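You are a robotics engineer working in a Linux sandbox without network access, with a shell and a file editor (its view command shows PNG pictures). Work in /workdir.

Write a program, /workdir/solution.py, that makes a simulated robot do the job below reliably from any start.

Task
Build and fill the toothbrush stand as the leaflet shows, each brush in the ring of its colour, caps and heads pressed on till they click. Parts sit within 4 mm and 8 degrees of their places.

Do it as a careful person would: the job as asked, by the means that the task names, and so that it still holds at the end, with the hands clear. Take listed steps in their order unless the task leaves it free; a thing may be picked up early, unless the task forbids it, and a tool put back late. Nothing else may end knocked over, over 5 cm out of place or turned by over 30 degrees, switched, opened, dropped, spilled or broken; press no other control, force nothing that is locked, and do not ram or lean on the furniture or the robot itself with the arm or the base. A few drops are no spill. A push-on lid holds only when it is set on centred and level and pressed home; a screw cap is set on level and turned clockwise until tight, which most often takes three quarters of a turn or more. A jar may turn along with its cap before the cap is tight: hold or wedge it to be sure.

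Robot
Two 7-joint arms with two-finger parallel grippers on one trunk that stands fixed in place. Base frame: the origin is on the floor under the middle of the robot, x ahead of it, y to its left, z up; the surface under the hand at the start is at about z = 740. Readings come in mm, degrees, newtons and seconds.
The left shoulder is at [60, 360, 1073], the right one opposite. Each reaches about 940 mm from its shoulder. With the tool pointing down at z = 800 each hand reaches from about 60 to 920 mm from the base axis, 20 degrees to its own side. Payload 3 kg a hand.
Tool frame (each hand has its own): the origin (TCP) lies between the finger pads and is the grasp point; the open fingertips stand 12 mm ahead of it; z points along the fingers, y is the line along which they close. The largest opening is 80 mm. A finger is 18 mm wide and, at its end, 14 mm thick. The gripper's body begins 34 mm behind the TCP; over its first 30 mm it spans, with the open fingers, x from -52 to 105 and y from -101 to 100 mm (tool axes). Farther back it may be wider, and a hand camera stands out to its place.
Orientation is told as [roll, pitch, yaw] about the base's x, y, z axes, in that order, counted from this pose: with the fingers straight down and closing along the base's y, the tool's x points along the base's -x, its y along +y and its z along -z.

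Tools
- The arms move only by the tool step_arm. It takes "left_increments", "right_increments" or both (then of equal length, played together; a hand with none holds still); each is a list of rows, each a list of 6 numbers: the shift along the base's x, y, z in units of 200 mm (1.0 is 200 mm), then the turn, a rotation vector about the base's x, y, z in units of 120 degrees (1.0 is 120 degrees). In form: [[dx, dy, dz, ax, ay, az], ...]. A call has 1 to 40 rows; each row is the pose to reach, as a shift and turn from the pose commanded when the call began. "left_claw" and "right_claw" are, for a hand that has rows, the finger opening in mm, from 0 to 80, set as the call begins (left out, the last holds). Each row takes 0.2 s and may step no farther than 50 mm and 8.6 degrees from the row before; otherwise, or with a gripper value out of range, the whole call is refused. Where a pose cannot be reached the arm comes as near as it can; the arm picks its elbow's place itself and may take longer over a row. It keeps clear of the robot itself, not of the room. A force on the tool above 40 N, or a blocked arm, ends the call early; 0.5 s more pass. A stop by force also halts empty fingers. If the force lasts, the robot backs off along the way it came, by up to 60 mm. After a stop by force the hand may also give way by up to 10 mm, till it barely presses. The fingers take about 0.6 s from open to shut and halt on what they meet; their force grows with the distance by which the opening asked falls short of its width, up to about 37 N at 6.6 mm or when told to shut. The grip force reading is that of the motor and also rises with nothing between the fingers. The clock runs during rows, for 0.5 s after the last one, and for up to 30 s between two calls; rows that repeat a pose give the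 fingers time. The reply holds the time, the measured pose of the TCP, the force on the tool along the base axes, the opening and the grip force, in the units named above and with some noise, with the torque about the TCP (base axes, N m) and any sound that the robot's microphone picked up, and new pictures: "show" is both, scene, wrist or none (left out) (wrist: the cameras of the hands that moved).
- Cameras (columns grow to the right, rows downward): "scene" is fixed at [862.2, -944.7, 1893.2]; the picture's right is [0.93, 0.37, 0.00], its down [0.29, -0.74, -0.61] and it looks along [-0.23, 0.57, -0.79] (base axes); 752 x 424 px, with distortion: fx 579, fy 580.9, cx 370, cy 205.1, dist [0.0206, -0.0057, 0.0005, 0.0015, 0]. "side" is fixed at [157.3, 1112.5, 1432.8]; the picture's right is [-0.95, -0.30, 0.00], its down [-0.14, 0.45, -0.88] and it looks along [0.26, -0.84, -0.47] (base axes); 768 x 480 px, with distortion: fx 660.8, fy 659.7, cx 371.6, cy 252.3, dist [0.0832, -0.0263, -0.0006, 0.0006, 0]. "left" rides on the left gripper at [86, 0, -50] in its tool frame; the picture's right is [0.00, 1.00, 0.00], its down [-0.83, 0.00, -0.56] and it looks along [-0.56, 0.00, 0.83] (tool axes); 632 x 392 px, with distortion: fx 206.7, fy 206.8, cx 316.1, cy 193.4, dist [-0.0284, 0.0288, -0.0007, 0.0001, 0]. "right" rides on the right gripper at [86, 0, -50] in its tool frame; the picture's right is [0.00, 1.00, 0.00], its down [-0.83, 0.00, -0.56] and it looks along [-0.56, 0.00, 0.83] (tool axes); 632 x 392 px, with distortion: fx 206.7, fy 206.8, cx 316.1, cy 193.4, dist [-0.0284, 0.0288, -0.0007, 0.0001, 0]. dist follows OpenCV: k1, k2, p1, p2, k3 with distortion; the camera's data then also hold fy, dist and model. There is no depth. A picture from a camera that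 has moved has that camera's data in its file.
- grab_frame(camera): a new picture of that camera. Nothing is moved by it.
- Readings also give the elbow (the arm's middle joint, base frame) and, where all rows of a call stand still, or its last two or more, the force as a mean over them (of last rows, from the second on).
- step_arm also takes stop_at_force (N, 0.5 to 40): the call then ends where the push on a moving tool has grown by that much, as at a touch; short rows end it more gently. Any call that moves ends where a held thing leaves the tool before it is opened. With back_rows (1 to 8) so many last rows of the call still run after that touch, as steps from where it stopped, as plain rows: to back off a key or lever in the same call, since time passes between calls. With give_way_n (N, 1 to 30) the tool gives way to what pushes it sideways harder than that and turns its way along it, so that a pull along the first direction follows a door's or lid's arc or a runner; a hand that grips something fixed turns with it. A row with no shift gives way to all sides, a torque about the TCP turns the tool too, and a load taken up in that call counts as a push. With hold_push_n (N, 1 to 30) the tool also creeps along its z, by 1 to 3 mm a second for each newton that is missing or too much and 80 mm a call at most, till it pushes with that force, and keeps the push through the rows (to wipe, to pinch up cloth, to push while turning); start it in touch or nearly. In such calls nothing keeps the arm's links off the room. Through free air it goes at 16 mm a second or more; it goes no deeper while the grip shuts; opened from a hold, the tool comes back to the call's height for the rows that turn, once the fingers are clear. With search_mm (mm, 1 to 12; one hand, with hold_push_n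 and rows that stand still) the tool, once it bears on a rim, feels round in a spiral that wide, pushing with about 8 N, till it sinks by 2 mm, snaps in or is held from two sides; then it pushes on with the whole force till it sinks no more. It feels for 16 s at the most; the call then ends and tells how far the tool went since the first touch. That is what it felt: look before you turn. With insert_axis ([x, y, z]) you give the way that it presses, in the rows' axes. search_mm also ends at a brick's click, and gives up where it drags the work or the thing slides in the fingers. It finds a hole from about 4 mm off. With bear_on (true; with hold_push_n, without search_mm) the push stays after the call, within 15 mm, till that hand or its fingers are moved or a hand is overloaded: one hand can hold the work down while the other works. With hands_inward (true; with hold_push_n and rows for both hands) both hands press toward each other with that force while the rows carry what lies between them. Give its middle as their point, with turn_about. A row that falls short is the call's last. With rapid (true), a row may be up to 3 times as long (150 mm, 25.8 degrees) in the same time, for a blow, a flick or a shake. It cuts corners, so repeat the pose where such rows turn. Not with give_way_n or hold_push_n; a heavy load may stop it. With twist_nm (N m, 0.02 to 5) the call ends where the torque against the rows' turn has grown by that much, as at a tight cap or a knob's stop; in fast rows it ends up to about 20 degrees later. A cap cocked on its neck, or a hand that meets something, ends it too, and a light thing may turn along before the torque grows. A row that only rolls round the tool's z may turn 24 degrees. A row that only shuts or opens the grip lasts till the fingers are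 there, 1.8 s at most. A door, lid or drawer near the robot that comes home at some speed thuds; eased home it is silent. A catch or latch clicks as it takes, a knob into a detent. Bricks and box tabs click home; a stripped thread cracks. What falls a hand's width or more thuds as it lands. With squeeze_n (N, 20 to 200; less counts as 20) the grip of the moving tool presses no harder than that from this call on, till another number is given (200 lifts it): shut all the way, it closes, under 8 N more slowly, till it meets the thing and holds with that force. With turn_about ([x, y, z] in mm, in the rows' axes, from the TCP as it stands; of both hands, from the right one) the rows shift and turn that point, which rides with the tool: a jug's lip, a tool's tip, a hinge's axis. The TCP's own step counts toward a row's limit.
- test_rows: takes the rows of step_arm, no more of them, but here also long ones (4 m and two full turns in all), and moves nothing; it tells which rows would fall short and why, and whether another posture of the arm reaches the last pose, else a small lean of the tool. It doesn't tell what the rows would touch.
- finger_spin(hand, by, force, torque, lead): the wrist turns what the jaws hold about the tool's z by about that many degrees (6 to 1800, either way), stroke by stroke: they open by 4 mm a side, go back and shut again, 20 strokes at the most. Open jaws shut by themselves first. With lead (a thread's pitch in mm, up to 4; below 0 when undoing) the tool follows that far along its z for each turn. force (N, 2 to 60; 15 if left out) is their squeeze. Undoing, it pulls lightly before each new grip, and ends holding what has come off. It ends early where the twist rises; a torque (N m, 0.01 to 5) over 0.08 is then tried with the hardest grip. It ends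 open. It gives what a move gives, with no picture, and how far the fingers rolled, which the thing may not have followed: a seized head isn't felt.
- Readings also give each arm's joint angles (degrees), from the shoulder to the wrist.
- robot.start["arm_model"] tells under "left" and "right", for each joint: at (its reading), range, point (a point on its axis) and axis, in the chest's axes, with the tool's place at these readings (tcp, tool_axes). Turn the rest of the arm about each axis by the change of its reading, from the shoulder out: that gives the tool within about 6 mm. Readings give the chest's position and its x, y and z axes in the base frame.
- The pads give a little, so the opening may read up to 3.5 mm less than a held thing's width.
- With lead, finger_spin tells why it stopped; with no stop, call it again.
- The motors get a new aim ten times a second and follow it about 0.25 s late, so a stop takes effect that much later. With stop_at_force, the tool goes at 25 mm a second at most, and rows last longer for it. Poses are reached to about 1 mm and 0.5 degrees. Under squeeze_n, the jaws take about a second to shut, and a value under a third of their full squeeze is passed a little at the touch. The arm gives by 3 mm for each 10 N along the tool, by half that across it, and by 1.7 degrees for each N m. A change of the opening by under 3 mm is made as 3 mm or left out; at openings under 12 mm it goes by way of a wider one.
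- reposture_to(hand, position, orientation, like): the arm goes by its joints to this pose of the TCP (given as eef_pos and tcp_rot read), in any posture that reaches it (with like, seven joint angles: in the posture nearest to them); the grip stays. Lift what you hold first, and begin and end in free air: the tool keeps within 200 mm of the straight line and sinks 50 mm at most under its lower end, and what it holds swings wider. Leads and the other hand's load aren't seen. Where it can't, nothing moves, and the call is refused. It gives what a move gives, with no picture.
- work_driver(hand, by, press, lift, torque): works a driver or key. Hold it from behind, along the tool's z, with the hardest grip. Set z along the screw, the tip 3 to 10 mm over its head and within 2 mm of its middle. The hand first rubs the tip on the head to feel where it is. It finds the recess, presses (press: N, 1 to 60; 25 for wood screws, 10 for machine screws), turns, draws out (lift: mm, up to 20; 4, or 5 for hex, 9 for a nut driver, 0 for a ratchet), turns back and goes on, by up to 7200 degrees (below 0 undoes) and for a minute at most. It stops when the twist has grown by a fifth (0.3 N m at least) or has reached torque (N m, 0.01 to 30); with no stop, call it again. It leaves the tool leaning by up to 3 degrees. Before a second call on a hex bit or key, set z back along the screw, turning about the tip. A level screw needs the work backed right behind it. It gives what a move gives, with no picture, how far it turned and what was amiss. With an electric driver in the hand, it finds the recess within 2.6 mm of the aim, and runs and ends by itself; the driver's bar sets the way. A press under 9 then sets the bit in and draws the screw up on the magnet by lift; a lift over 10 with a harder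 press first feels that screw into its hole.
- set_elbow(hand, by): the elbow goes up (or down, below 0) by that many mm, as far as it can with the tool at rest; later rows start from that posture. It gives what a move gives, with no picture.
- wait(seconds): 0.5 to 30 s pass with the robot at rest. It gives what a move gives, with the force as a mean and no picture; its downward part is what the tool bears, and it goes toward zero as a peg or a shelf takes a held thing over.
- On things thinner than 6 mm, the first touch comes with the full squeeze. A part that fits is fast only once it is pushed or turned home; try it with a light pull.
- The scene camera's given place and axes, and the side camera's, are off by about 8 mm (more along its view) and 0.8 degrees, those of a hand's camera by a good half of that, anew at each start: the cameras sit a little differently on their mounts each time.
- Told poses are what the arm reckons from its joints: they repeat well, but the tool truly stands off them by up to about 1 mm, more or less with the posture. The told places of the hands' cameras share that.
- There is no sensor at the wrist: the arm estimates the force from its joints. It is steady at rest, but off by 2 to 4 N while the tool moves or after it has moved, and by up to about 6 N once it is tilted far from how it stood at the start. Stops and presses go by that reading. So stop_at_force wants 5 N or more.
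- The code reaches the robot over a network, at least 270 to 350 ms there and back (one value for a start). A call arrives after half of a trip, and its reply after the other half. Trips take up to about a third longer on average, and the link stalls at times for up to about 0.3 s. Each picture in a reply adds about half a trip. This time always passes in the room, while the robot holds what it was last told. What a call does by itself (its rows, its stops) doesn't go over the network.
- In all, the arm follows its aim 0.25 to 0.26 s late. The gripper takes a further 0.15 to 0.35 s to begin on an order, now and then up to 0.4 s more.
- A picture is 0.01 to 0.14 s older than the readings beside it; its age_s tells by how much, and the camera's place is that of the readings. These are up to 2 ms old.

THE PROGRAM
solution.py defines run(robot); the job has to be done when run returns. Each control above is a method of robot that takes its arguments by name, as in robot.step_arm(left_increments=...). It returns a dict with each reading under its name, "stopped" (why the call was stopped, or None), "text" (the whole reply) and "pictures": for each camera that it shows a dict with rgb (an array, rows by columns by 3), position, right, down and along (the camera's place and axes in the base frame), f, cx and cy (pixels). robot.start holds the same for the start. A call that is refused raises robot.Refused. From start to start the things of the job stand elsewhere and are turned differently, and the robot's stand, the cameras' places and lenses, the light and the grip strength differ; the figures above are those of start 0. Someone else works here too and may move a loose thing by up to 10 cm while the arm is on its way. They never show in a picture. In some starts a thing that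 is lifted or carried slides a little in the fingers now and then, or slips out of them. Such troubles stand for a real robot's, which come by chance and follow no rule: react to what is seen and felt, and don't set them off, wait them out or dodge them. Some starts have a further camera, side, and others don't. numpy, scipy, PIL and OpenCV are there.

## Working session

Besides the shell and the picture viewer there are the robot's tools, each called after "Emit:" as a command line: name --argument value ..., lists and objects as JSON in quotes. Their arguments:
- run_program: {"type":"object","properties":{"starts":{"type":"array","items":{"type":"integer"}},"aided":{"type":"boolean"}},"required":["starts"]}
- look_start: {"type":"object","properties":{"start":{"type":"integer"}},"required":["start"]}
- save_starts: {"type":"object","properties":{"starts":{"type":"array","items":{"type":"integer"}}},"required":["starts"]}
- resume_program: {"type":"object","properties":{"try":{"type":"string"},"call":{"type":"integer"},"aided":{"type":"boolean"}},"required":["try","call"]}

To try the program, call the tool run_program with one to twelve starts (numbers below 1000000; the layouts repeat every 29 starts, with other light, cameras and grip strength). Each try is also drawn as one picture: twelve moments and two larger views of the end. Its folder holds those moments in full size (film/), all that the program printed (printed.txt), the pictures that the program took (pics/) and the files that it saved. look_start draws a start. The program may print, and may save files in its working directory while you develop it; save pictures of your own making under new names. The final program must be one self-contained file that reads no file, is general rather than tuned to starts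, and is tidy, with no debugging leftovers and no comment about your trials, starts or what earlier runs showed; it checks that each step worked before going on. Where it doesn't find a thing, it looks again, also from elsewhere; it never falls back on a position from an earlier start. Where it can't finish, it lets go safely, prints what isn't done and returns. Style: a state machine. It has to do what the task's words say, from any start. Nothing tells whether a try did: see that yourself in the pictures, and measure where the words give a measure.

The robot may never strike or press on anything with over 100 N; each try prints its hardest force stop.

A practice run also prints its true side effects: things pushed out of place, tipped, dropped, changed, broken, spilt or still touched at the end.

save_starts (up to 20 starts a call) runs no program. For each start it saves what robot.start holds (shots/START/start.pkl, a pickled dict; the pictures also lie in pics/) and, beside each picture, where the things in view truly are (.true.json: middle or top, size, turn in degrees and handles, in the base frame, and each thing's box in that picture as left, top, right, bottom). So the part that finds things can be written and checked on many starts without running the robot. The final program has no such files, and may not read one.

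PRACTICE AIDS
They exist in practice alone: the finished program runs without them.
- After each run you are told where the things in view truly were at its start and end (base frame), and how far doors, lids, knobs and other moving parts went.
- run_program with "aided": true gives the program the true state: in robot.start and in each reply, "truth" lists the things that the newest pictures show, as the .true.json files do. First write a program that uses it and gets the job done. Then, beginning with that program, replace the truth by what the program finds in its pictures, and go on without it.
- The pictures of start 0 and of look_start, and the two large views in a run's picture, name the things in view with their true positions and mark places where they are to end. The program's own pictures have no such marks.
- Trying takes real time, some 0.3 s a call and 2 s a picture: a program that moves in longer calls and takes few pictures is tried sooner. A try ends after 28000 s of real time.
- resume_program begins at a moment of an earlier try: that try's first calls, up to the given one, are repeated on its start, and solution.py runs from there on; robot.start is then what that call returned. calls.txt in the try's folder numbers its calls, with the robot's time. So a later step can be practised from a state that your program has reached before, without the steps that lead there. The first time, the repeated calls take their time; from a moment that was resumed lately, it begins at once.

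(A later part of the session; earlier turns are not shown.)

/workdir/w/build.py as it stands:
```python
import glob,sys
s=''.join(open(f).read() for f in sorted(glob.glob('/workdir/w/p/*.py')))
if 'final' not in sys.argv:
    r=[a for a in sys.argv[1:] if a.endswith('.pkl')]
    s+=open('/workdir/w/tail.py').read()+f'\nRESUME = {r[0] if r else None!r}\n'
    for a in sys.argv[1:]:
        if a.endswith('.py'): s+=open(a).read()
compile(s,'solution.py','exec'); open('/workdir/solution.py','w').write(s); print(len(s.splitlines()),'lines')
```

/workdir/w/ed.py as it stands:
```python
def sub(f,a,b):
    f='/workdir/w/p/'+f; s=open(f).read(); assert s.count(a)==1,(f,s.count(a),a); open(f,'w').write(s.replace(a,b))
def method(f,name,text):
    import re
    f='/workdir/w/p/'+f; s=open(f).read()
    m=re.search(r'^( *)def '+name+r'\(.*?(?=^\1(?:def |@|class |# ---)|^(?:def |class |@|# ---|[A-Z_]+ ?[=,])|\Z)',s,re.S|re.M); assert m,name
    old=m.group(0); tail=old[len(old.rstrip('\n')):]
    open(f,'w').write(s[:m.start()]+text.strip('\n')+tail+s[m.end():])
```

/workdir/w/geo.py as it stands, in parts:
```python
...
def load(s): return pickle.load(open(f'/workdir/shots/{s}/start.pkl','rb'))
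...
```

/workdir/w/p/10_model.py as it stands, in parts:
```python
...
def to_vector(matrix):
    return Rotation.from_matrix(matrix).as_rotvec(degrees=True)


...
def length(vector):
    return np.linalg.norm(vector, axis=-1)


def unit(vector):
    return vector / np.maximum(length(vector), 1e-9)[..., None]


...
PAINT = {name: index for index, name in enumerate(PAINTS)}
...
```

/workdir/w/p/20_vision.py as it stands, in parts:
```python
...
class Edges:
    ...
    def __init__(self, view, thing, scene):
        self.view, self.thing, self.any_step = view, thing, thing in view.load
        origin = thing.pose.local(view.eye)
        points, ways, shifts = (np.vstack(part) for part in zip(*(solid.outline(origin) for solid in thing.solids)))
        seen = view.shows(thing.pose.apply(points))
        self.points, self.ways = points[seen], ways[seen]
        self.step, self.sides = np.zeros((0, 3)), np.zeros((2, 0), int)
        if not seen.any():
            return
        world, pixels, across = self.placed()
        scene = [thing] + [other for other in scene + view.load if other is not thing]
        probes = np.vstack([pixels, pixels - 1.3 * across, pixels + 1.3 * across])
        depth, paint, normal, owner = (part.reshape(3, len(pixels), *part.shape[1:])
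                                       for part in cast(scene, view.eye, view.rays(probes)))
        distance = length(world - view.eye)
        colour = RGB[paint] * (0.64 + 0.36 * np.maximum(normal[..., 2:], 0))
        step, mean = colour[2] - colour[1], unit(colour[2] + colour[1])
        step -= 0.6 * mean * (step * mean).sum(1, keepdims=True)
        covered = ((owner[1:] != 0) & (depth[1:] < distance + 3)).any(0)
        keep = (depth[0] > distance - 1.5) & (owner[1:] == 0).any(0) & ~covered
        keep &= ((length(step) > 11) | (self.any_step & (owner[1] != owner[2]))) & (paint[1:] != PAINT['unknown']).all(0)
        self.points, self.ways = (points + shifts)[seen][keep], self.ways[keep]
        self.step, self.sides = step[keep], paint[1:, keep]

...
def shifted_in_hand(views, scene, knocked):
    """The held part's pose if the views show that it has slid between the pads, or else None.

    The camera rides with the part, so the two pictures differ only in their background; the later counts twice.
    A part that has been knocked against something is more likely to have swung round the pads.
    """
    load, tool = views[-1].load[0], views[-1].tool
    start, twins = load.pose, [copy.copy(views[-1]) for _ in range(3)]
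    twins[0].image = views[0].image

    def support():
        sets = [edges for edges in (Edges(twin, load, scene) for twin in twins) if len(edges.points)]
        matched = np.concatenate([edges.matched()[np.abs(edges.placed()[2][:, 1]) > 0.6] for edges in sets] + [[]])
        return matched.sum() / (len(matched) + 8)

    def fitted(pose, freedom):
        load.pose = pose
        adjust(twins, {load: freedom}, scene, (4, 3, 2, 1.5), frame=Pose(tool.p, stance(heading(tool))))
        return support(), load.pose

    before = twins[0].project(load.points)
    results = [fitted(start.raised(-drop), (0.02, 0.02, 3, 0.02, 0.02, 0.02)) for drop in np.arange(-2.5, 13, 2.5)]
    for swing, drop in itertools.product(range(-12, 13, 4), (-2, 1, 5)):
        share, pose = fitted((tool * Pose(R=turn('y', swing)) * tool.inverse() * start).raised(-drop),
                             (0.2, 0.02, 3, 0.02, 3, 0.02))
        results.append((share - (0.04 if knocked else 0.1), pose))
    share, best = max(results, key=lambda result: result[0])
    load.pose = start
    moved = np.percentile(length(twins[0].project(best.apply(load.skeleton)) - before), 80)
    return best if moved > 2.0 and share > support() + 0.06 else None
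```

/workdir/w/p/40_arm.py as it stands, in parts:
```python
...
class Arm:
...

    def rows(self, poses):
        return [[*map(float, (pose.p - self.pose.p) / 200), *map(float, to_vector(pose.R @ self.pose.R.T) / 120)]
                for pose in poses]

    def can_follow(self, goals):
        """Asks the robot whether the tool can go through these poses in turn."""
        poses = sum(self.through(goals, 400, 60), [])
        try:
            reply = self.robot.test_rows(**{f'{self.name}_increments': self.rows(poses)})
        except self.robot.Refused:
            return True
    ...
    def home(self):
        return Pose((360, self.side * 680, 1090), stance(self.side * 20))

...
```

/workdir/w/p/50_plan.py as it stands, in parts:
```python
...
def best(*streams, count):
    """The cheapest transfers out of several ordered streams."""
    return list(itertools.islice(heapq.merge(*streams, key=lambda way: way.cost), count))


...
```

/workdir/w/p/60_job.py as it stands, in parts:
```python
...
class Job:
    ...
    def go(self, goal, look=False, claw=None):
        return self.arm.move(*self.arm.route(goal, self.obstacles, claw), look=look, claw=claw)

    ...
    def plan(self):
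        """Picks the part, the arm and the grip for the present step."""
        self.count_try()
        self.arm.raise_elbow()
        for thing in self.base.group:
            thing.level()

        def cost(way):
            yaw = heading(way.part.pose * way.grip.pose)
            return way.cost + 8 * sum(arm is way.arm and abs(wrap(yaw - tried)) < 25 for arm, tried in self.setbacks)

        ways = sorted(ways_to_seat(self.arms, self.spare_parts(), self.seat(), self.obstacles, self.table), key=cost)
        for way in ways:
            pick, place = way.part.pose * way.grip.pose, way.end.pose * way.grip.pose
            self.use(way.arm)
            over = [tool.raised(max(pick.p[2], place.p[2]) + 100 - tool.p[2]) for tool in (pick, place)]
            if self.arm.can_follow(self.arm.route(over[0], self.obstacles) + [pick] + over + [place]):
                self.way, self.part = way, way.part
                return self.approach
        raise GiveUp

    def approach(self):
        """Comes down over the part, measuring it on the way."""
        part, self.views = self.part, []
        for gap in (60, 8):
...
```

```bash
cd /workdir/w; cat s3.py; python3 s3.py 017_start123 017_start135 017_start144 017_start122 2>&1 | grep -i "cap\|start\|shelf" | cut -c1-220
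```

```text
from dev import *
NK={v:k for k,v in KN.items()}
HT=dict(board=78,shelf=10,cap=14,handle=128,head=64,timer=68,dispenser=98,cup=70)
def true_of(r,t):
    c=t.pose.apply((0,0,HT[t.kind]/2)); T=[x for x in r['truth'] or () if x['name'].endswith(t.kind) and length(np.array(x['centre'])-c)<25]
    return (T[0],c) if T else (None,c)
if __name__=='__main__':
  for run in sys.argv[1:]:
    R=load_run(run); print(run)
    for r in R.values():
        if r['load']:
            t=things_of(r['load'])[0]; T,c=true_of(r,t)
            if T:
                d=(np.array(T['centre'])-c)@stance(heading(Pose(r['p'],r['R'])))
                if length(d)>1.7 or abs(T['tilt']-t.pose.lean)>1.2: print('  ',r['n'],r['state'],t.kind,d.round(1),'tilt',T['tilt'],round(t.pose.lean,1),'w',r['w'])
017_start123
   106 carry cap [-1.6 -1.   1.5] tilt 9 0.1 w 19.0
   107 align cap [-1.7 -0.5  0.9] tilt 9 0.3 w 19.0
   108 align cap [-2.  -0.7  1.7] tilt 9 0.3 w 19.0
017_start135
   145 carry cap [-1.8 -1.1 -1.5] tilt 10 0.3 w 19.2
   146 align cap [-1.7 -1.  -1. ] tilt 10 0.2 w 19.2
   147 align cap [-1.7 -1.  -1.5] tilt 10 0.2 w 19.2
   151 missed cap [-1.6 -1.2 -1.6] tilt 10 0.1 w 19.2
   152 align cap [-1.6 -1.1 -1.3] tilt 10 0.1 w 19.2
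   153 align cap [-1.5 -1.3 -1.3] tilt 10 0.2 w 19.2
   160 missed cap [-0.6 -0.8 -1.2] tilt 6 0.5 w 19.2
   161 align cap [-0.8 -0.3 -1.1] tilt 5 0.3 w 19.2
   164 carry cap [-3.  -0.2 -0.2] tilt 1 0.5 w 19.2
017_start144
   99 carry cap [-2.5 -0.2  1.8] tilt 10 0.3 w 19.0
   100 align cap [-2.  -0.1  1.7] tilt 10 0.2 w 19.0
   101 align cap [-2.8 -0.6  1.4] tilt 10 0.3 w 19.0
   105 missed cap [-2.3 -0.4  1.3] tilt 10 0.5 w 19.0
   106 align cap [-2.3 -0.   1.4] tilt 9 0.2 w 19.0
   107 align cap [-2.3 -0.   2.1] tilt 9 0.2 w 19.0
   115 missed cap [-1.8  0.3  1.4] tilt 1 0.2 w 19.0
   116 align cap [-2.  -0.2  1.1] tilt 1 0.1 w 19.0
   117 carry cap [-2.6 -0.6  1.5] tilt 3 0.1 w 19.0
   118 align cap [-2.9  0.3  1.4] tilt 3 0.1 w 19.0
   119 align cap [-2.4  0.1  1.4] tilt 3 0.4 w 19.0
   122 missed cap [-2.1 -0.7  0.8] tilt 3 0.3 w 19.0
   123 align cap [-2.9 -0.3  0.9] tilt 3 0.3 w 19.0
   124 align cap [-3.  -0.2  1.7] tilt 3 0.4 w 19.0
017_start122
```

```bash
cd /workdir; grep -n "SHIFT" runs/017_*/log.txt | cut -c1-200; sed -n '/== approach #1[34].*cap/,$p' runs/017_start135/log.txt | grep -v "cannot follow" | cut -c1-210 | head -120
```

```text
runs/017_start122/log.txt:69:  SHIFT [-0.   0.  -1.3] r[-0. -0. -0.]
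runs/017_start122/log.txt:196:  SHIFT [-0.  -0.   0.9] r[-0. -0. -0.]
runs/017_start122/log.txt:635:  SHIFT [-0.   0.  -0.9] r[-0. -0.  0.]
runs/017_start122/log.txt:725:  SHIFT [ 1.3 -0.  -0.7] r[0.  1.1 0. ]
runs/017_start122/log.txt:769:  SHIFT [ 1.   0.  -0.9] r[-0.   0.9  0. ]
runs/017_start123/log.txt:116:  SHIFT [ 0.  -0.  -0.8] r[ 0.  0. -0.]
runs/017_start123/log.txt:200:  SHIFT [ 2.3  0.  -1.6] r[-0.   8.6  0. ]
runs/017_start135/log.txt:109:  SHIFT [ 0. -0. -1.] r[0. 0. 0.]
runs/017_start135/log.txt:249:  SHIFT [ 2.9 -0.   1.2] r[ 0.  10.  -0.1]
runs/017_start135/log.txt:298:  SHIFT [ 1.8  0.  -1.8] r[-0.   6.2  0. ]
runs/017_start136/log.txt:68:  SHIFT [-0.   0.  -0.9] r[ 0. -0. -0.]
runs/017_start136/log.txt:109:  SHIFT [-0. -0. -1.] r[-0. -0.  0.]
runs/017_start144/log.txt:182:  SHIFT [ 3.1 -0.  -1.9] r[ 0.   9.8 -0.1]
runs/017_start144/log.txt:232:  SHIFT [ 1.1 -0.   0.1] r[ 0.   4.2 -0. ]
== approach #136 ('cap', 'white', -122) cap left cost 7.3 spin 170 end [787.8  -0.1 816. ] tilt 14>14
   #137 t298 l n18 [607.  351.5 829.3] h-91/14 e[ 0.  -0.  -0.9] 0.3 F[-0.5, -0.6, 2.0] w40.4 q3:10    LOOK
  fit cap v1 d(tool)[0.6, 1.25, -0.14] r[-0.  0.  0.] -> [608.2 352.1 740. ] y-0.5 l0.0 q0.74/43 c0.60
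   #138 t300 l n3 [608.2 352.  778.7] h-91/14 e[-0.  -0.1  0.5] 0.3 F[-0.8, -1.1, 2.5] w40.4 q3:11    LOOK
  fit cap v2 d(tool)[-0.06, -0.07, 0.01] r[-0. -0.  0.] -> [608.2 352.1 740. ] y-0.5 l0.0 q0.80/86 c0.53
== grasp #138 ('cap', 'white', -122) 
   #139 t301 l n1 [608.3 352.  774.7] h-90/14 e[ 0.1 -0.1  0. ] 0.5 F[-2.2, -0.1, 0.9] w40.4 q3:11    
   #140 t303 l n5 [608.5 352.6 757. ] h-91/14 e[ 0.3  0.5 -0.2] 0.3 F[-0.1, -0.8, 2.5] w40.4 q3:11 {'stop_at_force': 10}   
   #141 t304 l n1 [608.3 352.4 757. ] h-91/14 e[-0.2 -0.2  0. ] 0.1 F[-1.2, -1.2, 2.2] w40.4 q3:11    LOOK
  fit cap v1 d(tool)[-0.72, 0.12, 0.18] r[ 0. -0. -0.] -> [608.3 351.3 740. ] y-0.5 l0.0 q0.66/43 c0.40
  fit cap v3 d(tool)[0.71, -0.06, -0.21] r[-0. -0.  0.] -> [608.2 352.1 740. ] y-0.5 l0.0 q0.77/129 c0.49
   #142 t306 l n2 [608.3 352.4 756.9] h-91/14 e[ 0.   0.  -0.1] 0.0 F[-1.2, -1.2, 2.1] w19.2 q3:11    LOOK
  fit cap v1 d(tool)[-0.0, 0.41, -0.0] r[ 0. -0. -0.] -> [608.6 352.1 740. ] y-0.4 l0.0 q0.68/15 c0.32
== carry #142 ('cap', 'white', -122) 
   #143 t311 l n20 [786.7  -0.4 883.2] h-30/14 e[-0.7 -0.2  0.3] 0.2 F[-1.7, -0.1, 0.1] w19.2 q3:-7    LOOK
== align #143 ('cap', 'white', -122) 
  fit base v1 d(tool)[-0.03, 1.69, 0.4] r[-0.  0. -0.] -> [709.4 -99.1 739.6] y-109.8 l0.0 q0.93/335 c0.99
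  fit shelf v1 d(tool)[0.34, -0.19, -0.14] r[ 0.  -0.   0.1] -> [ 746.8 -113.5  805.7] y-109.8 l0.0 q0.93/468 c0.98
  fit board v1 d(tool)[0.05, 0.25, -0.01] r[ 0.1 -0.  -0. ] -> [788.8   1.6 747.6] y-110.3 l0.1 q0.61/34 c0.98
   #144 t313 l n2 [789.3   1.8 866.7] h-30/14 e[0.9 0.2 0.2] 0.3 F[0.1, 1.3, 0.9] w19.2 q3:-7    LOOK
  SHIFT [ 2.9 -0.   1.2] r[ 0.  10.  -0.1]
== carry #144 ('cap', 'white', -122) 
   #145 t315 l n5 [788.3   1.8 883.7] h-30/24 e[ 0.1  0.  -0.2] 0.3 F[-0.2, 0.0, 1.7] w19.2 q3:-6    LOOK
== align #145 ('cap', 'white', -122) 
  fit base v1 d(tool)[-0.29, 0.19, -0.09] r[-0.  0. -0.] -> [709.7 -99.  739.8] y-109.8 l0.0 q0.93/262 c1.00
  fit shelf v1 d(tool)[0.06, 0.0, -0.11] r[-0. -0.  0.] -> [ 747.  -113.4  805.9] y-109.9 l0.0 q0.87/470 c0.98
  fit board v1 d(tool)[-0.04, 0.07, 0.01] r[0. 0. 0.] -> [789.1   1.7 747.9] y-110.3 l0.1 q0.65/33 c0.96
   #146 t316 l n2 [788.3   1.8 868.2] h-30/24 e[-0.2 -0.   0.1] 0.2 F[-1.0, 0.7, 2.1] w19.2 q3:-5    LOOK
  fit base v2 d(tool)[0.08, -0.1, 0.2] r[0. 0. 0.] -> [709.7 -99.1 739.6] y-109.8 l0.0 q0.93/530 c1.00
  fit shelf v2 d(tool)[-0.2, -0.21, 0.28] r[-0. -0. -0.] -> [ 747.1 -113.8  805.5] y-109.9 l0.0 q0.87/917 c0.97
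  fit board v2 d(tool)[-0.06, 0.08, 0.02] r[-0.  0.  0.] -> [789.2   1.6 747.6] y-110.4 l0.1 q0.57/66 c0.97
   #147 t318 l n2 [788.3   1.8 852.7] h-30/24 e[-0.4  0.1 -0.1] 0.2 F[-1.1, -1.0, 2.3] w19.2 q3:-5    LOOK
  fit base v3 d(tool)[0.16, 0.02, -0.24] r[-0.  0. -0.] -> [709.4 -99.  739.8] y-109.8 l0.0 q0.94/828 c1.00
  fit shelf v3 d(tool)[-0.02, 0.03, -0.0] r[-0. -0.  0.] -> [ 746.9 -113.7  805.7] y-109.8 l0.1 q0.89/1349 c0.97
  fit board v3 d(tool)[0.01, 0.02, 0.01] r[-0.  -0.   0.1] -> [789.    1.8 747.8] y-110.4 l0.1 q0.50/100 c0.99
== insert #147 ('cap', 'white', -122) target [789.1   1.8 815.8] y60.2 l0.0
   #148 t321 l n6 [788.6   1.3 845.7] h-30/24 e[ 0.2 -0.5 -0.3] 0.3 F[-0.7, -1.7, 2.9] w19.2 q3:-6    
   #149 t323 l n6 [788.7   1.8 846.2] h-30/24 e[0.3 0.2 0.2] 0.3 F[0.2, 0.2, 1.9] w19.2 q3:-6    
== lower #149 ('cap', 'white', -122) height 12.2 err(tool) [ -0.2   0.2 -12.2] heard False
   #150 t326 l n16 [788.8   1.6 844. ] h-30/24 e[ 0.1 -0.2 17. ] 0.2 F[-0.1, 0.3, 3.0] w19.2 q3:-6 {'stop_at_force': 8}  8 (left hand): the force on the tool changed by as much as w 
== missed #150 ('cap', 'white', -122) height 10.0 err(tool) [ -0.5   0.  -10. ] heard False
   #151 t327 l n4 [788.5   1.8 883.6] h-30/24 e[-0.3  0.2 -0.4] 0.1 F[-1.8, 0.6, 0.8] w19.2 q3:-7    LOOK
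== align #151 ('cap', 'white', -122) 
  fit base v1 d(tool)[-0.47, -0.33, -0.09] r[ 0. -0. -0.] -> [709.6 -99.5 740. ] y-109.8 l0.0 q0.94/248 c1.00
  fit shelf v1 d(tool)[0.17, 0.26, -0.23] r[-0. -0. -0.] -> [ 747.  -113.8  806.1] y-109.8 l0.1 q0.87/469 c0.98
  fit board v1 d(tool)[0.03, -0.03, -0.01] r[ 0. -0. -0.] -> [789.1   1.3 748. ] y-110.3 l0.0 q0.70/33 c0.98
   #152 t329 l n2 [788.5   1.7 867.9] h-30/24 e[ 0.   0.3 -0.4] 0.1 F[-0.6, -0.5, 2.5] w19.2 q3:-7    LOOK
  fit base v2 d(tool)[0.44, 0.25, 0.07] r[ 0. -0.  0.] -> [709.4 -99.1 739.8] y-109.8 l0.0 q0.93/541 c1.00
  fit shelf v2 d(tool)[-0.42, -0.29, 0.41] r[ 0. -0.  0.] -> [ 747.1 -113.9  805.7] y-109.9 l0.1 q0.87/916 c0.97
  fit board v2 d(tool)[-0.15, -0.11, 0.04] r[-0.   0.1 -0. ] -> [789.1   1.5 747.8] y-110.4 l0.1 q0.59/66 c0.97
   #153 t331 l n2 [788.6   0.9 853.9] h-30/24 e[ 0.1 -0.6  0.9] 0.2 F[-0.9, 1.1, 0.5] w19.2 q3:-6    LOOK
  fit base v3 d(tool)[0.06, 0.09, 0.02] r[0. 0. 0.] -> [709.4 -99.  739.7] y-109.9 l0.0 q0.93/829 c1.00
  fit shelf v3 d(tool)[0.01, 0.01, -0.02] r[ 0. -0.  0.] -> [ 747.1 -113.8  805.7] y-109.9 l0.1 q0.89/1344 c0.97
  fit board v3 d(tool)[-0.11, -0.18, 0.02] r[-0.1  0.1  0. ] -> [789.1   1.4 747.8] y-110.4 l0.2 q0.51/100 c0.97
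== insert #153 ('cap', 'white', -122) target [789.3   1.3 815.8] y60.1 l0.0
   #154 t333 l n6 [788.7   1.9 845.7] h-30/24 e[ 0.1  0.6 -0.3] 0.2 F[-1.4, 0.4, 1.6] w19.2 q3:-6    
   #155 t335 l n6 [788.5   2.  846. ] h-30/24 e[-0.2  0.4 -0. ] 0.3 F[-0.4, 0.3, 2.4] w19.2 q3:-6    
   #156 t337 l n6 [788.8   0.9 845.8] h-30/24 e[ 0.3 -0.8 -0.2] 0.2 F[-1.6, 0.3, 1.0] w19.2 q3:-6    
   #157 t339 l n6 [788.4   1.4 845.7] h-30/24 e[-0.3  0.3 -0.3] 0.3 F[-0.2, -0.2, 2.0] w19.2 q3:-6    
== lower #157 ('cap', 'white', -122) height 11.7 err(tool) [  0.3   0.  -11.7] heard False
   #158 t342 l n16 [789.    0.8 843.8] h-30/24 e[ 0.6 -0.6 16.8] 0.0 F[-0.8, 0.3, 1.4] w19.2 q3:-6 {'stop_at_force': 8}  8 (left hand): the force on the tool changed by as much as w 
== missed #158 ('cap', 'white', -122) height 9.8 err(tool) [-0.5 -0.2 -9.8] heard False
   #159 t359 l n3 [788.4  -0.1 842.6] h-29/25 e[-0.6 -0.9 -1.2] 1.7 F[0.8, -0.5, 11.2] w19.2 q3:-6 {'hold_push_n': 10, 'search_mm': 3, 'insert_axis': [0, 0, -1]}   
   #160 t361 l n4 [786.2   0.9 877. ] h-30/24 e[-2.2  1.  -7. ] 1.5 F[-0.1, 0.0, 1.6] w19.2 q3:-6    LOOK
== align #160 ('cap', 'white', -122) 
  fit base v1 d(tool)[-0.16, -0.04, 0.02] r[-0.   0.  -0.1] -> [709.5 -99.1 739.8] y-109.8 l0.0 q0.92/268 c0.99
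  fit shelf v1 d(tool)[-0.02, 0.68, -0.09] r[-0.1 -0.  -0.1] -> [ 747.6 -113.3  805.8] y-109.8 l0.1 q0.85/461 c0.98
  fit board v1 d(tool)[0.2, 0.3, -0.03] r[ 0.1 -0.1 -0.1] -> [789.1   1.7 747.8] y-110.3 l0.2 q0.59/33 c0.98
   #161 t362 l n2 [788.7   1.6 868.1] h-30/24 e[ 0.1 -0.3  0.1] 0.3 F[-2.3, 0.5, 2.3] w19.2 q3:-6    LOOK
  SHIFT [ 1.8  0.  -1.8] r[-0.   6.2  0. ]
== carry #161 ('cap', 'white', -122) 
== set_down #161 ('cap', 'white', -122) 
   #162 t364 l n1 [788.5   1.7 882.5] h-30/24 e[-0.2  0.1  0.2] 0.0 F[-1.1, -0.7, 1.2] w19.2 q3:-6    
== carry #163 ('cap', 'white', -122) 
   #164 t369 l n18 [629.2 435.1 803.3] h-60/30 e[-0.2 -0.3 -0.2] 0.5 F[-0.8, 0.1, 2.5] w19.2 q3:41    LOOK
   #165 t370 l n1 [630.  435.2 778.6] h-60/31 e[ 0.6 -0.2  1.1] 0.4 F[-1.2, 0.2, 3.1] w19.2 q3:40    
== lower #165 ('cap', 'white', -122) height 15.1 err(tool) [ -0.5   0.5 -15.1] heard False
   #166 t375 l n24 [630.  435.4 756.3] h-60/31 e[0.  0.2 5.8] 0.1 F[-0.4, -0.5, 3.2] w19.2 q3:38 {'stop_at_force': 8}  22 (left hand): the force on the tool changed by as much as  
== release #166 ('cap', 'white', -122) height -7.2 err(tool) [-0.3  0.6  7.2] heard False
   #167 t377 l n2 [630.  435.4 756.3] h-60/31 e[0. 0. 0.] 0.0 F[-0.4, -0.6, 3.3] w40.0 q3:38    
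== verify #167 ('cap', 'white', -122) 
   #168 t378 l n3 [629.3 435.7 784.1] h-60/31 e[-0.7  0.3 -0.2] 0.0 F[0.0, -0.4, 1.2] w40.0 q3:40    LOOK
   #169 t380 l n4 [630.2 434.5 828.8] h-60/31 e[ 0.2 -0.9  0.5] 0.0 F[-0.3, -0.6, 2.1] w40.0 q3:43    LOOK
== examine #169 ('cap', 'white', -122) cap [630. 435. 747.] y30.0 l0.0
   #172 t385 l n10 [637.7 421.9 868.5] h-60/20 e[0.1 0.1 0.1] 0.2 F[-0.1, 0.7, 0.6] w80.0 q3:-7    LOOK
   #174 t389 l n14 [644.5 439.9 868.1] h20/20 e[ 0.2 -0.3 -0.3] 0.3 F[-2.0, -1.0, 1.1] w80.0 q3:-12    LOOK
   #176 t393 l n14 [627.1 450.6 868.4] h100/20 e[-0.3  0.6  0. ] 0.3 F[-3.1, -0.5, 1.5] w80.0 q3:-20    LOOK
  search cap 0.96 [631.1 433.2 740.2] y1.2 l0.6 0.1s
  search cap 0.96 [631.2 433.3 741.1] y1.8 l1.1 0.1s
  search cap 0.53 [639.2 431.3 749.4] y166.0 l91.9 0.1s
  search cap 0.30 [637.  434.8 761.4] y-170.7 l99.1 0.1s
  search cap 0.66 [630.9 433.1 755.1] y44.4 l178.0 0.1s
  search cap 0.67 [630.8 433.1 756.2] y31.1 l177.5 0.1s
  locate cap 0.96 [631.1 433.2 740.2] y1.2 l0.6
  orient cap [631.2 433.3 740. ] y1.2 l0.0 centre [631.2 433.3 743.5] axis [0.0, 0.0, 1.0] b0.95
== next_step #183 ('cap', 'white', -122) 
== plan #183 ('cap', 'white', -122) 
== give_up #213 ('cap', 'white', -122) 
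== finish #213 ('cap', 'white', -122) 
   #214 t413 l n13 [ 359.7  680.1 1090.4] h20/0 e[-0.3  0.1  0.4] 0.2 F[-1.8, -1.2, 0.5] w80.0 q3:-38    
```

```bash
cd /workdir/w; cat s2.py; cat t12.py; python3 s2.py 017_start144 cap:96,97,98,99
```

```text
from dev import *
R=load_run(sys.argv[1]); ims=[]
for a in sys.argv[2:]:
    k,ns=a.split(':')
    for n in map(int,ns.split(',')):
        r=R[n]; v=rview(r); S=things_of(r['scene'])
        t=min([t for t in S+v.load if t.kind==k],key=lambda t:length(t.centre-v.tool.p))
        u=v.project(t.points); c=(u.min(0)+u.max(0))/2; h=max(30,(u.max(0)-u.min(0)).max()/2+8); f=200/h
        M=np.array([[f,0,200-f*c[0]],[0,f,200-f*c[1]]]); im=cv2.warpAffine(np.clip(v.image*1.35,0,255),M,(400,400),flags=cv2.INTER_CUBIC).clip(0,255).astype(np.uint8)
        e=Edges(v,t,S)
        if len(e.points):
          for p,ok in zip(e.placed()[1],e.matched()): cv2.circle(im,tuple(int(x) for x in np.round(M@np.r_[p,1])),1,(0,255,0) if ok else (255,0,0),-1)
        cv2.putText(im,f"{n}",(4,14),0,.5,(255,255,0)); ims.append(im)
save('a.png',tile(ims,4))
from dev import *
import collections
rng=np.random.default_rng(0); out=collections.defaultdict(list)
for run in sys.argv[1:]:
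    R=load_run(run)
    for r in R.values():
        if not r['load'] or r['state']!='align' or r['n']-1 not in R: continue
        v0=rview(R[r['n']-1])
        v=rview(r); S=things_of(r['scene']); L=v.load[0]; P=L.pose; ax=stance(heading(v.tool))
        for case in range(3):
            sw=(0,0,rng.choice([-9,-5,5,9]))[case]; dr=(0,rng.uniform(3,7),rng.uniform(-1,1))[case]
            L.pose=(v.tool*Pose(R=turn('y',sw))*v.tool.inverse()*P).raised(dr); t0=time.time()
            Q=shifted_in_hand([v0,v],S,case==2); hit=Q is not None; Q=Q or L.pose
            e=np.r_[((Q.p-P.p)@ax)[[0,2]],(to_vector(Q.R@P.R.T)@ax)[1]]
            out[L.kind,case].append((hit,e,run[-3:],r['n'],r['state'][0],time.time()-t0))
for k in sorted(out):
    o=out[k]; E=np.array([x[1] for x in o]); bad=[(x[2],x[3],x[4],x[0],np.round(x[1],1).tolist()) for x in o if (np.abs(x[1])>(1.5,2.2,3)).any()]
    print(k,len(o),'changed',sum(x[0] for x in o),'med',np.median(E,0),'t%.1f'%o[0][5],'bad',len(bad),bad[:3])
```

View /workdir/w/a.png

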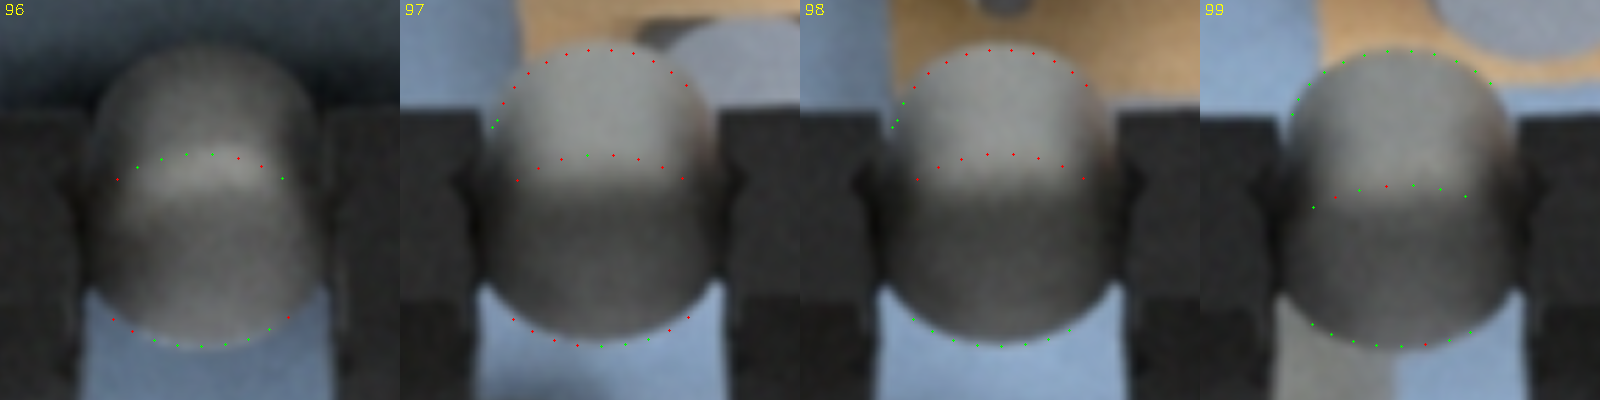

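```bash
cd /workdir/w; cat ed.py; python3 t12.py 015_start101 017_start122 017_start135 017_start144 017_start123 017_start136 2>&1 | cut -c1-260 > before.txt &
cd /workdir/w; cp -r p p_old3; sleep 3; python3 - <<'E'
from ed import *
sub('20_vision',"""        keep &= ((length(step) > 11) | (self.any_step & (owner[1] != owner[2]))) & (paint[1:] != PAINT['unknown']).all(0)
""","""        keep &= (owner[1] != owner[2]) | (paint[1] != paint[2]) if self.any_step else length(step) > 11
        keep &= (paint[1:] != PAINT['unknown']).all(0)
""")
E
python3 build.py; python3 t12.py 015_start101 017_start122 017_start135 017_start144 017_start123 017_start136 2>&1 | cut -c1-260 > after.txt; wait; cat before.txt; echo; cat after.txt
```

```text
def sub(f,a,b):
    f='/workdir/w/p/'+f; s=open(f).read(); assert s.count(a)==1,(f,s.count(a),a); open(f,'w').write(s.replace(a,b))
def method(f,name,text):
    import re
    f='/workdir/w/p/'+f; s=open(f).read()
    m=re.search(r'^( *)def '+name+r'\(.*?(?=^\1(?:def |@|class |# ---)|^(?:def |class |@|# ---|[A-Z_]+ ?[=,])|\Z)',s,re.S|re.M); assert m,name
    old=m.group(0); tail=old[len(old.rstrip('\n')):]
    open(f,'w').write(s[:m.start()]+text.strip('\n')+tail+s[m.end():])
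1964 lines
('board', 0) 31 changed 6 med [-0.  0.  0.] t0.5 bad 0 []
('board', 1) 31 changed 31 med [-0.   -0.35 -0.  ] t0.4 bad 0 []
('board', 2) 31 changed 31 med [-0.2  -0.21 -0.04] t0.4 bad 0 []
('cap', 0) 33 changed 7 med [ 0.  0. -0.] t0.4 bad 5 [('135', 144, 'a', True, [2.9, 1.2, 10.0]), ('135', 161, 'a', True, [1.8, -1.8, 6.2]), ('144', 98, 'a', True, [3.1, -1.9, 9.8])]
('cap', 1) 33 changed 33 med [ 0.   -0.07 -0.  ] t0.4 bad 7 [('135', 144, 'a', True, [0.1, 0.7, -3.1]), ('135', 147, 'a', True, [-2.9, -1.5, -12.8]), ('135', 161, 'a', True, [1.8, -1.7, 6.3])]
('cap', 2) 33 changed 29 med [ 0.31 -0.17  1.15] t0.4 bad 12 [('101', 141, 'a', False, [1.4, -0.5, 5.0]), ('122', 101, 'a', True, [1.3, 14.2, 5.0]), ('122', 104, 'a', False, [2.5, -1.1, 9.0])]
('cup', 0) 11 changed 3 med [0. 0. 0.] t0.8 bad 0 []
('cup', 1) 11 changed 11 med [ 0.   -0.25  0.  ] t0.8 bad 0 []
('cup', 2) 11 changed 11 med [ 0.28 -0.14  0.11] t0.8 bad 0 []
('dispenser', 0) 5 changed 1 med [-0.  0. -0.] t0.9 bad 0 []
('dispenser', 1) 5 changed 5 med [ 0.   -0.08  0.  ] t0.9 bad 0 []
('dispenser', 2) 5 changed 5 med [ 1.12 -0.2   0.74] t0.8 bad 2 [('101', 334, 'a', True, [1.6, 1.8, 0.9]), ('101', 337, 'a', True, [6.6, -0.6, 4.0])]
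('handle', 0) 20 changed 0 med [0. 0. 0.] t0.9 bad 0 []
('handle', 1) 20 changed 20 med [-0.01 -0.18 -0.  ] t0.9 bad 2 [('136', 133, 'a', True, [-1.6, -0.5, -0.9]), ('136', 134, 'a', True, [-1.6, -0.5, -1.0])]
('handle', 2) 20 changed 20 med [-0.17 -0.    0.03] t0.9 bad 2 [('136', 133, 'a', True, [-1.6, -0.2, -0.8]), ('136', 134, 'a', True, [-1.8, -0.1, -1.0])]
('head', 0) 17 changed 1 med [ 0.  0. -0.] t0.9 bad 1 [('101', 265, 'a', True, [-0.0, 2.7, -0.0])]
('head', 1) 17 changed 17 med [-0.    0.06 -0.  ] t0.9 bad 1 [('101', 265, 'a', True, [-0.0, 2.7, -0.0])]
('head', 2) 17 changed 17 med [-0.26  0.2  -0.23] t0.9 bad 1 [('101', 265, 'a', True, [-0.7, 2.6, -1.3])]
('shelf', 0) 14 changed 0 med [0. 0. 0.] t1.2 bad 0 []
('shelf', 1) 14 changed 14 med [-0.   -0.03  0.  ] t1.2 bad 0 []
('shelf', 2) 14 changed 14 med [-0.1   0.    0.01] t1.2 bad 0 []
('timer', 0) 5 changed 1 med [ 0.  0. -0.] t0.9 bad 0 []
('timer', 1) 5 changed 5 med [ 0.   -0.28  0.  ] t0.9 bad 0 []
('timer', 2) 5 changed 5 med [-0.08 -0.06  0.  ] t0.9 bad 0 []

('board', 0) 31 changed 6 med [-0.  0.  0.] t0.5 bad 0 []
('board', 1) 31 changed 31 med [-0.   -0.35 -0.  ] t0.5 bad 0 []
('board', 2) 31 changed 31 med [-0.2  -0.21 -0.04] t0.4 bad 0 []
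('cap', 0) 33 changed 7 med [ 0.  0. -0.] t0.4 bad 5 [('135', 144, 'a', True, [2.9, 1.2, 10.0]), ('135', 161, 'a', True, [1.8, -1.8, 6.2]), ('144', 98, 'a', True, [3.1, -1.9, 9.8])]
('cap', 1) 33 changed 33 med [ 0.   -0.07 -0.  ] t0.4 bad 7 [('135', 144, 'a', True, [0.1, 0.7, -3.1]), ('135', 147, 'a', True, [-2.9, -1.5, -12.8]), ('135', 161, 'a', True, [1.8, -1.7, 6.3])]
('cap', 2) 33 changed 29 med [ 0.31 -0.17  1.15] t0.4 bad 12 [('101', 141, 'a', False, [1.4, -0.5, 5.0]), ('122', 101, 'a', True, [1.3, 14.2, 5.0]), ('122', 104, 'a', False, [2.5, -1.1, 9.0])]
('cup', 0) 11 changed 3 med [0. 0. 0.] t0.8 bad 0 []
('cup', 1) 11 changed 11 med [ 0.   -0.25  0.  ] t0.9 bad 0 []
('cup', 2) 11 changed 11 med [ 0.28 -0.14  0.11] t0.8 bad 0 []
('dispenser', 0) 5 changed 1 med [-0.  0. -0.] t0.8 bad 0 []
('dispenser', 1) 5 changed 5 med [ 0.   -0.08  0.  ] t0.8 bad 0 []
('dispenser', 2) 5 changed 5 med [ 1.12 -0.2   0.74] t0.8 bad 2 [('101', 334, 'a', True, [1.6, 1.8, 0.9]), ('101', 337, 'a', True, [6.6, -0.6, 4.0])]
('handle', 0) 20 changed 0 med [0. 0. 0.] t0.9 bad 0 []
('handle', 1) 20 changed 20 med [-0.01 -0.18 -0.  ] t0.9 bad 2 [('136', 133, 'a', True, [-1.6, -0.5, -0.9]), ('136', 134, 'a', True, [-1.6, -0.5, -1.0])]
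('handle', 2) 20 changed 20 med [-0.17 -0.    0.03] t1.0 bad 2 [('136', 133, 'a', True, [-1.6, -0.2, -0.8]), ('136', 134, 'a', True, [-1.8, -0.1, -1.0])]
('head', 0) 17 changed 1 med [ 0.  0. -0.] t0.9 bad 1 [('101', 265, 'a', True, [-0.0, 2.7, -0.0])]
('head', 1) 17 changed 17 med [-0.    0.06 -0.  ] t0.9 bad 1 [('101', 265, 'a', True, [-0.0, 2.7, -0.0])]
('head', 2) 17 changed 17 med [-0.26  0.2  -0.23] t0.9 bad 1 [('101', 265, 'a', True, [-0.7, 2.6, -1.3])]
('shelf', 0) 14 changed 0 med [0. 0. 0.] t1.2 bad 0 []
('shelf', 1) 14 changed 14 med [-0.   -0.03  0.  ] t1.2 bad 0 []
('shelf', 2) 14 changed 14 med [-0.1   0.    0.01] t1.2 bad 0 []
('timer', 0) 5 changed 1 med [ 0.  0. -0.] t0.9 bad 0 []
('timer', 1) 5 changed 5 med [ 0.   -0.28  0.  ] t0.9 bad 0 []
('timer', 2) 5 changed 5 med [-0.08 -0.06  0.  ] t0.9 bad 0 []Traceback (most recent call last):
  File "<stdin>", line 2, in <module>
  File "/workdir/w/ed.py", line 2, in sub
    f='/workdir/w/p/'+f; s=open(f).read(); assert s.count(a)==1,(f,s.count(a),a); open(f,'w').write(s.replace(a,b))
                           ~~~~^^^
FileNotFoundError: [Errno 2] No such file or directory: '/workdir/w/p/20_vision'
```

```bash
cd /workdir/w; sed -i "s#f='/workdir/w/p/'+f;#f='/workdir/w/p/'+f.removesuffix('.py')+'.py';#" ed.py; python3 - <<'E'
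from ed import *
sub('20_vision',"""        keep &= ((length(step) > 11) | (self.any_step & (owner[1] != owner[2]))) & (paint[1:] != PAINT['unknown']).all(0)
""","""        keep &= (owner[1] != owner[2]) | (paint[1] != paint[2]) if self.any_step else length(step) > 11
        keep &= (paint[1:] != PAINT['unknown']).all(0)
""")
E
python3 build.py; head -20 dev.py; python3 t12.py 015_start101 017_start122 017_start135 017_start144 017_start123 017_start136 2>&1 | cut -c1-260
```

```text
1965 lines
import glob, pickle, sys, time
for _f in sorted(glob.glob('/workdir/w/p/*.py')): exec(compile(open(_f).read(),_f,'exec'))
np.set_printoptions(suppress=True,linewidth=200,precision=2)
def rpy(r): return Rotation.from_euler('xyz',r,degrees=True).as_matrix()@np.diag([-1.,1,-1])
def lenses(M=None):
    L={h:Lens() for h in('left','right')}
    for h in M or (): L[h].mount=M[h].copy()
    return L
def mkview(d,mounts): return View(d['pic'],Pose(d['pos'],rpy(d['rot'])),d.get('w',80),mounts[d['hand']])
KN={'bamboo base':'base','brush shelf':'shelf','pin cap':'cap','rinsing cup':'cup','sand timer':'timer','side board':'board','toothpaste dispenser':'dispenser'}
def from_truth(T,fixtures=True):
    S=[]
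    for t in T:
        n=t['name']; col='white'
        if n in KN: k=KN[n]
        else: col,_,k=n.split()
        S.append(Thing(k,upright(t['centre'][0],t['centre'][1],t['foot_top_z'][0],t['yaw']),col))
    if fixtures:
        B=[t for t in S if t.kind=='board']
        if len(B)==2: S.append(Thing('holder',upright(*(B[0].pose.p+B[1].pose.p)[:2]/2,740,B[0].pose.yaw)))
('board', 0) 31 changed 6 med [-0.  0.  0.] t0.7 bad 0 []
('board', 1) 31 changed 31 med [-0.   -0.35 -0.  ] t0.7 bad 0 []
('board', 2) 31 changed 31 med [-0.29 -0.1  -0.03] t0.7 bad 0 []
('cap', 0) 33 changed 6 med [ 0.  0. -0.] t0.6 bad 6 [('122', 101, 'a', True, [-2.7, 1.4, -10.6]), ('135', 144, 'a', True, [3.1, 1.0, 10.6]), ('135', 161, 'a', True, [2.2, -1.8, 6.5])]
('cap', 1) 33 changed 33 med [ 0.    0.12 -0.  ] t0.6 bad 8 [('101', 123, 'a', True, [-1.6, 0.2, -10.3]), ('122', 101, 'a', True, [-1.9, 0.9, -10.6]), ('122', 103, 'a', True, [-1.3, -0.1, -7.2])]
('cap', 2) 33 changed 23 med [ 0.16 -0.14 -0.48] t0.6 bad 20 [('101', 138, 'a', False, [1.3, -0.0, 5.0]), ('101', 141, 'a', False, [1.4, -0.5, 5.0]), ('122', 101, 'a', True, [-1.8, 1.0, -6.4])]
('cup', 0) 11 changed 2 med [-0.  0.  0.] t1.2 bad 0 []
('cup', 1) 11 changed 11 med [ 0.   -0.06  0.  ] t1.2 bad 0 []
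('cup', 2) 11 changed 11 med [-0.06  0.07 -0.49] t1.2 bad 0 []
('dispenser', 0) 5 changed 1 med [-0.  0. -0.] t1.1 bad 0 []
('dispenser', 1) 5 changed 5 med [ 0.   -0.05  0.  ] t1.4 bad 1 [('101', 336, 'a', True, [1.7, -0.2, 1.1])]
('dispenser', 2) 5 changed 5 med [ 1.43 -0.21  0.84] t1.2 bad 2 [('101', 336, 'a', True, [1.7, -0.2, 1.2]), ('101', 337, 'a', True, [1.5, -0.3, 0.9])]
('handle', 0) 20 changed 0 med [0. 0. 0.] t1.5 bad 0 []
('handle', 1) 20 changed 20 med [-0.01 -0.14 -0.  ] t1.6 bad 1 [('136', 134, 'a', True, [-1.5, -0.5, -1.0])]
('handle', 2) 20 changed 20 med [-0.18  0.02 -0.  ] t1.5 bad 2 [('136', 133, 'a', True, [-1.6, -0.3, -0.9]), ('136', 134, 'a', True, [-1.7, -0.1, -1.0])]
('head', 0) 17 changed 1 med [ 0.  0. -0.] t1.2 bad 1 [('101', 265, 'a', True, [-0.0, 2.7, -0.0])]
('head', 1) 17 changed 17 med [-0.    0.07 -0.  ] t1.4 bad 1 [('101', 265, 'a', True, [-0.0, 2.7, -0.0])]
('head', 2) 17 changed 17 med [-0.11  0.15  0.04] t1.4 bad 1 [('101', 265, 'a', True, [-0.7, 2.6, -1.2])]
('shelf', 0) 14 changed 0 med [0. 0. 0.] t1.8 bad 0 []
('shelf', 1) 14 changed 14 med [-0.   -0.03  0.  ] t1.9 bad 0 []
('shelf', 2) 14 changed 14 med [-0.1   0.    0.01] t2.7 bad 0 []
('timer', 0) 5 changed 0 med [ 0.  0. -0.] t1.2 bad 0 []
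('timer', 1) 5 changed 5 med [ 0.    0.19 -0.  ] t1.2 bad 0 []
('timer', 2) 5 changed 5 med [-0.63 -0.09 -0.78] t1.2 bad 0 []
```

```bash
cd /workdir/w; python3 - <<'E'
from ed import *
sub('20_vision',"""    for swing, drop in itertools.product(range(-12, 13, 4), (-2, 1, 5)):
""","""    for swing, drop in itertools.product(range(-12, 13, 4), (-2, 1, 5)) if load.kind != 'cap' else ():
""")
sub('20_vision',"""    A part that has been knocked against something is more likely to have swung round the pads.
""","""    A part that has been knocked against something is more likely to have swung round the pads.
    A cap is too short for a swing to show.
""")
sub('20_vision',"""    return best if moved > 2.0 and share > support() + 0.06 else None""",
"""    matters = length((best.p - start.p) * (2, 2, 1)) > 1.6
    return best if matters and moved > 2.0 and share > support() + 0.06 else None""")
method('40_arm','rows','''
    def rows(self, poses):
        """Poses as rows of step_arm; the turns are counted on beyond half a circle."""
        rows, last = [], np.zeros(3)
        for pose in poses:
            vector = to_vector(pose.R @ self.pose.R.T)
            last = min((vector, vector - 360 * unit(vector)), key=lambda option: length(option - last))
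            rows.append([*map(float, (pose.p - self.pose.p) / 200), *map(float, last / 120)])
        return rows
''')
sub('60_job',"""                self.way, self.part = way, way.part
                return self.approach
        raise GiveUp
""","""                self.way, self.part = way, way.part
                return self.approach
        if length(self.arm.pose.p - self.arm.home.p) < 20:
            raise GiveUp
        self.go(self.arm.home)
        return self.plan
""")
E
python3 build.py
```

```text
1975 lines
```

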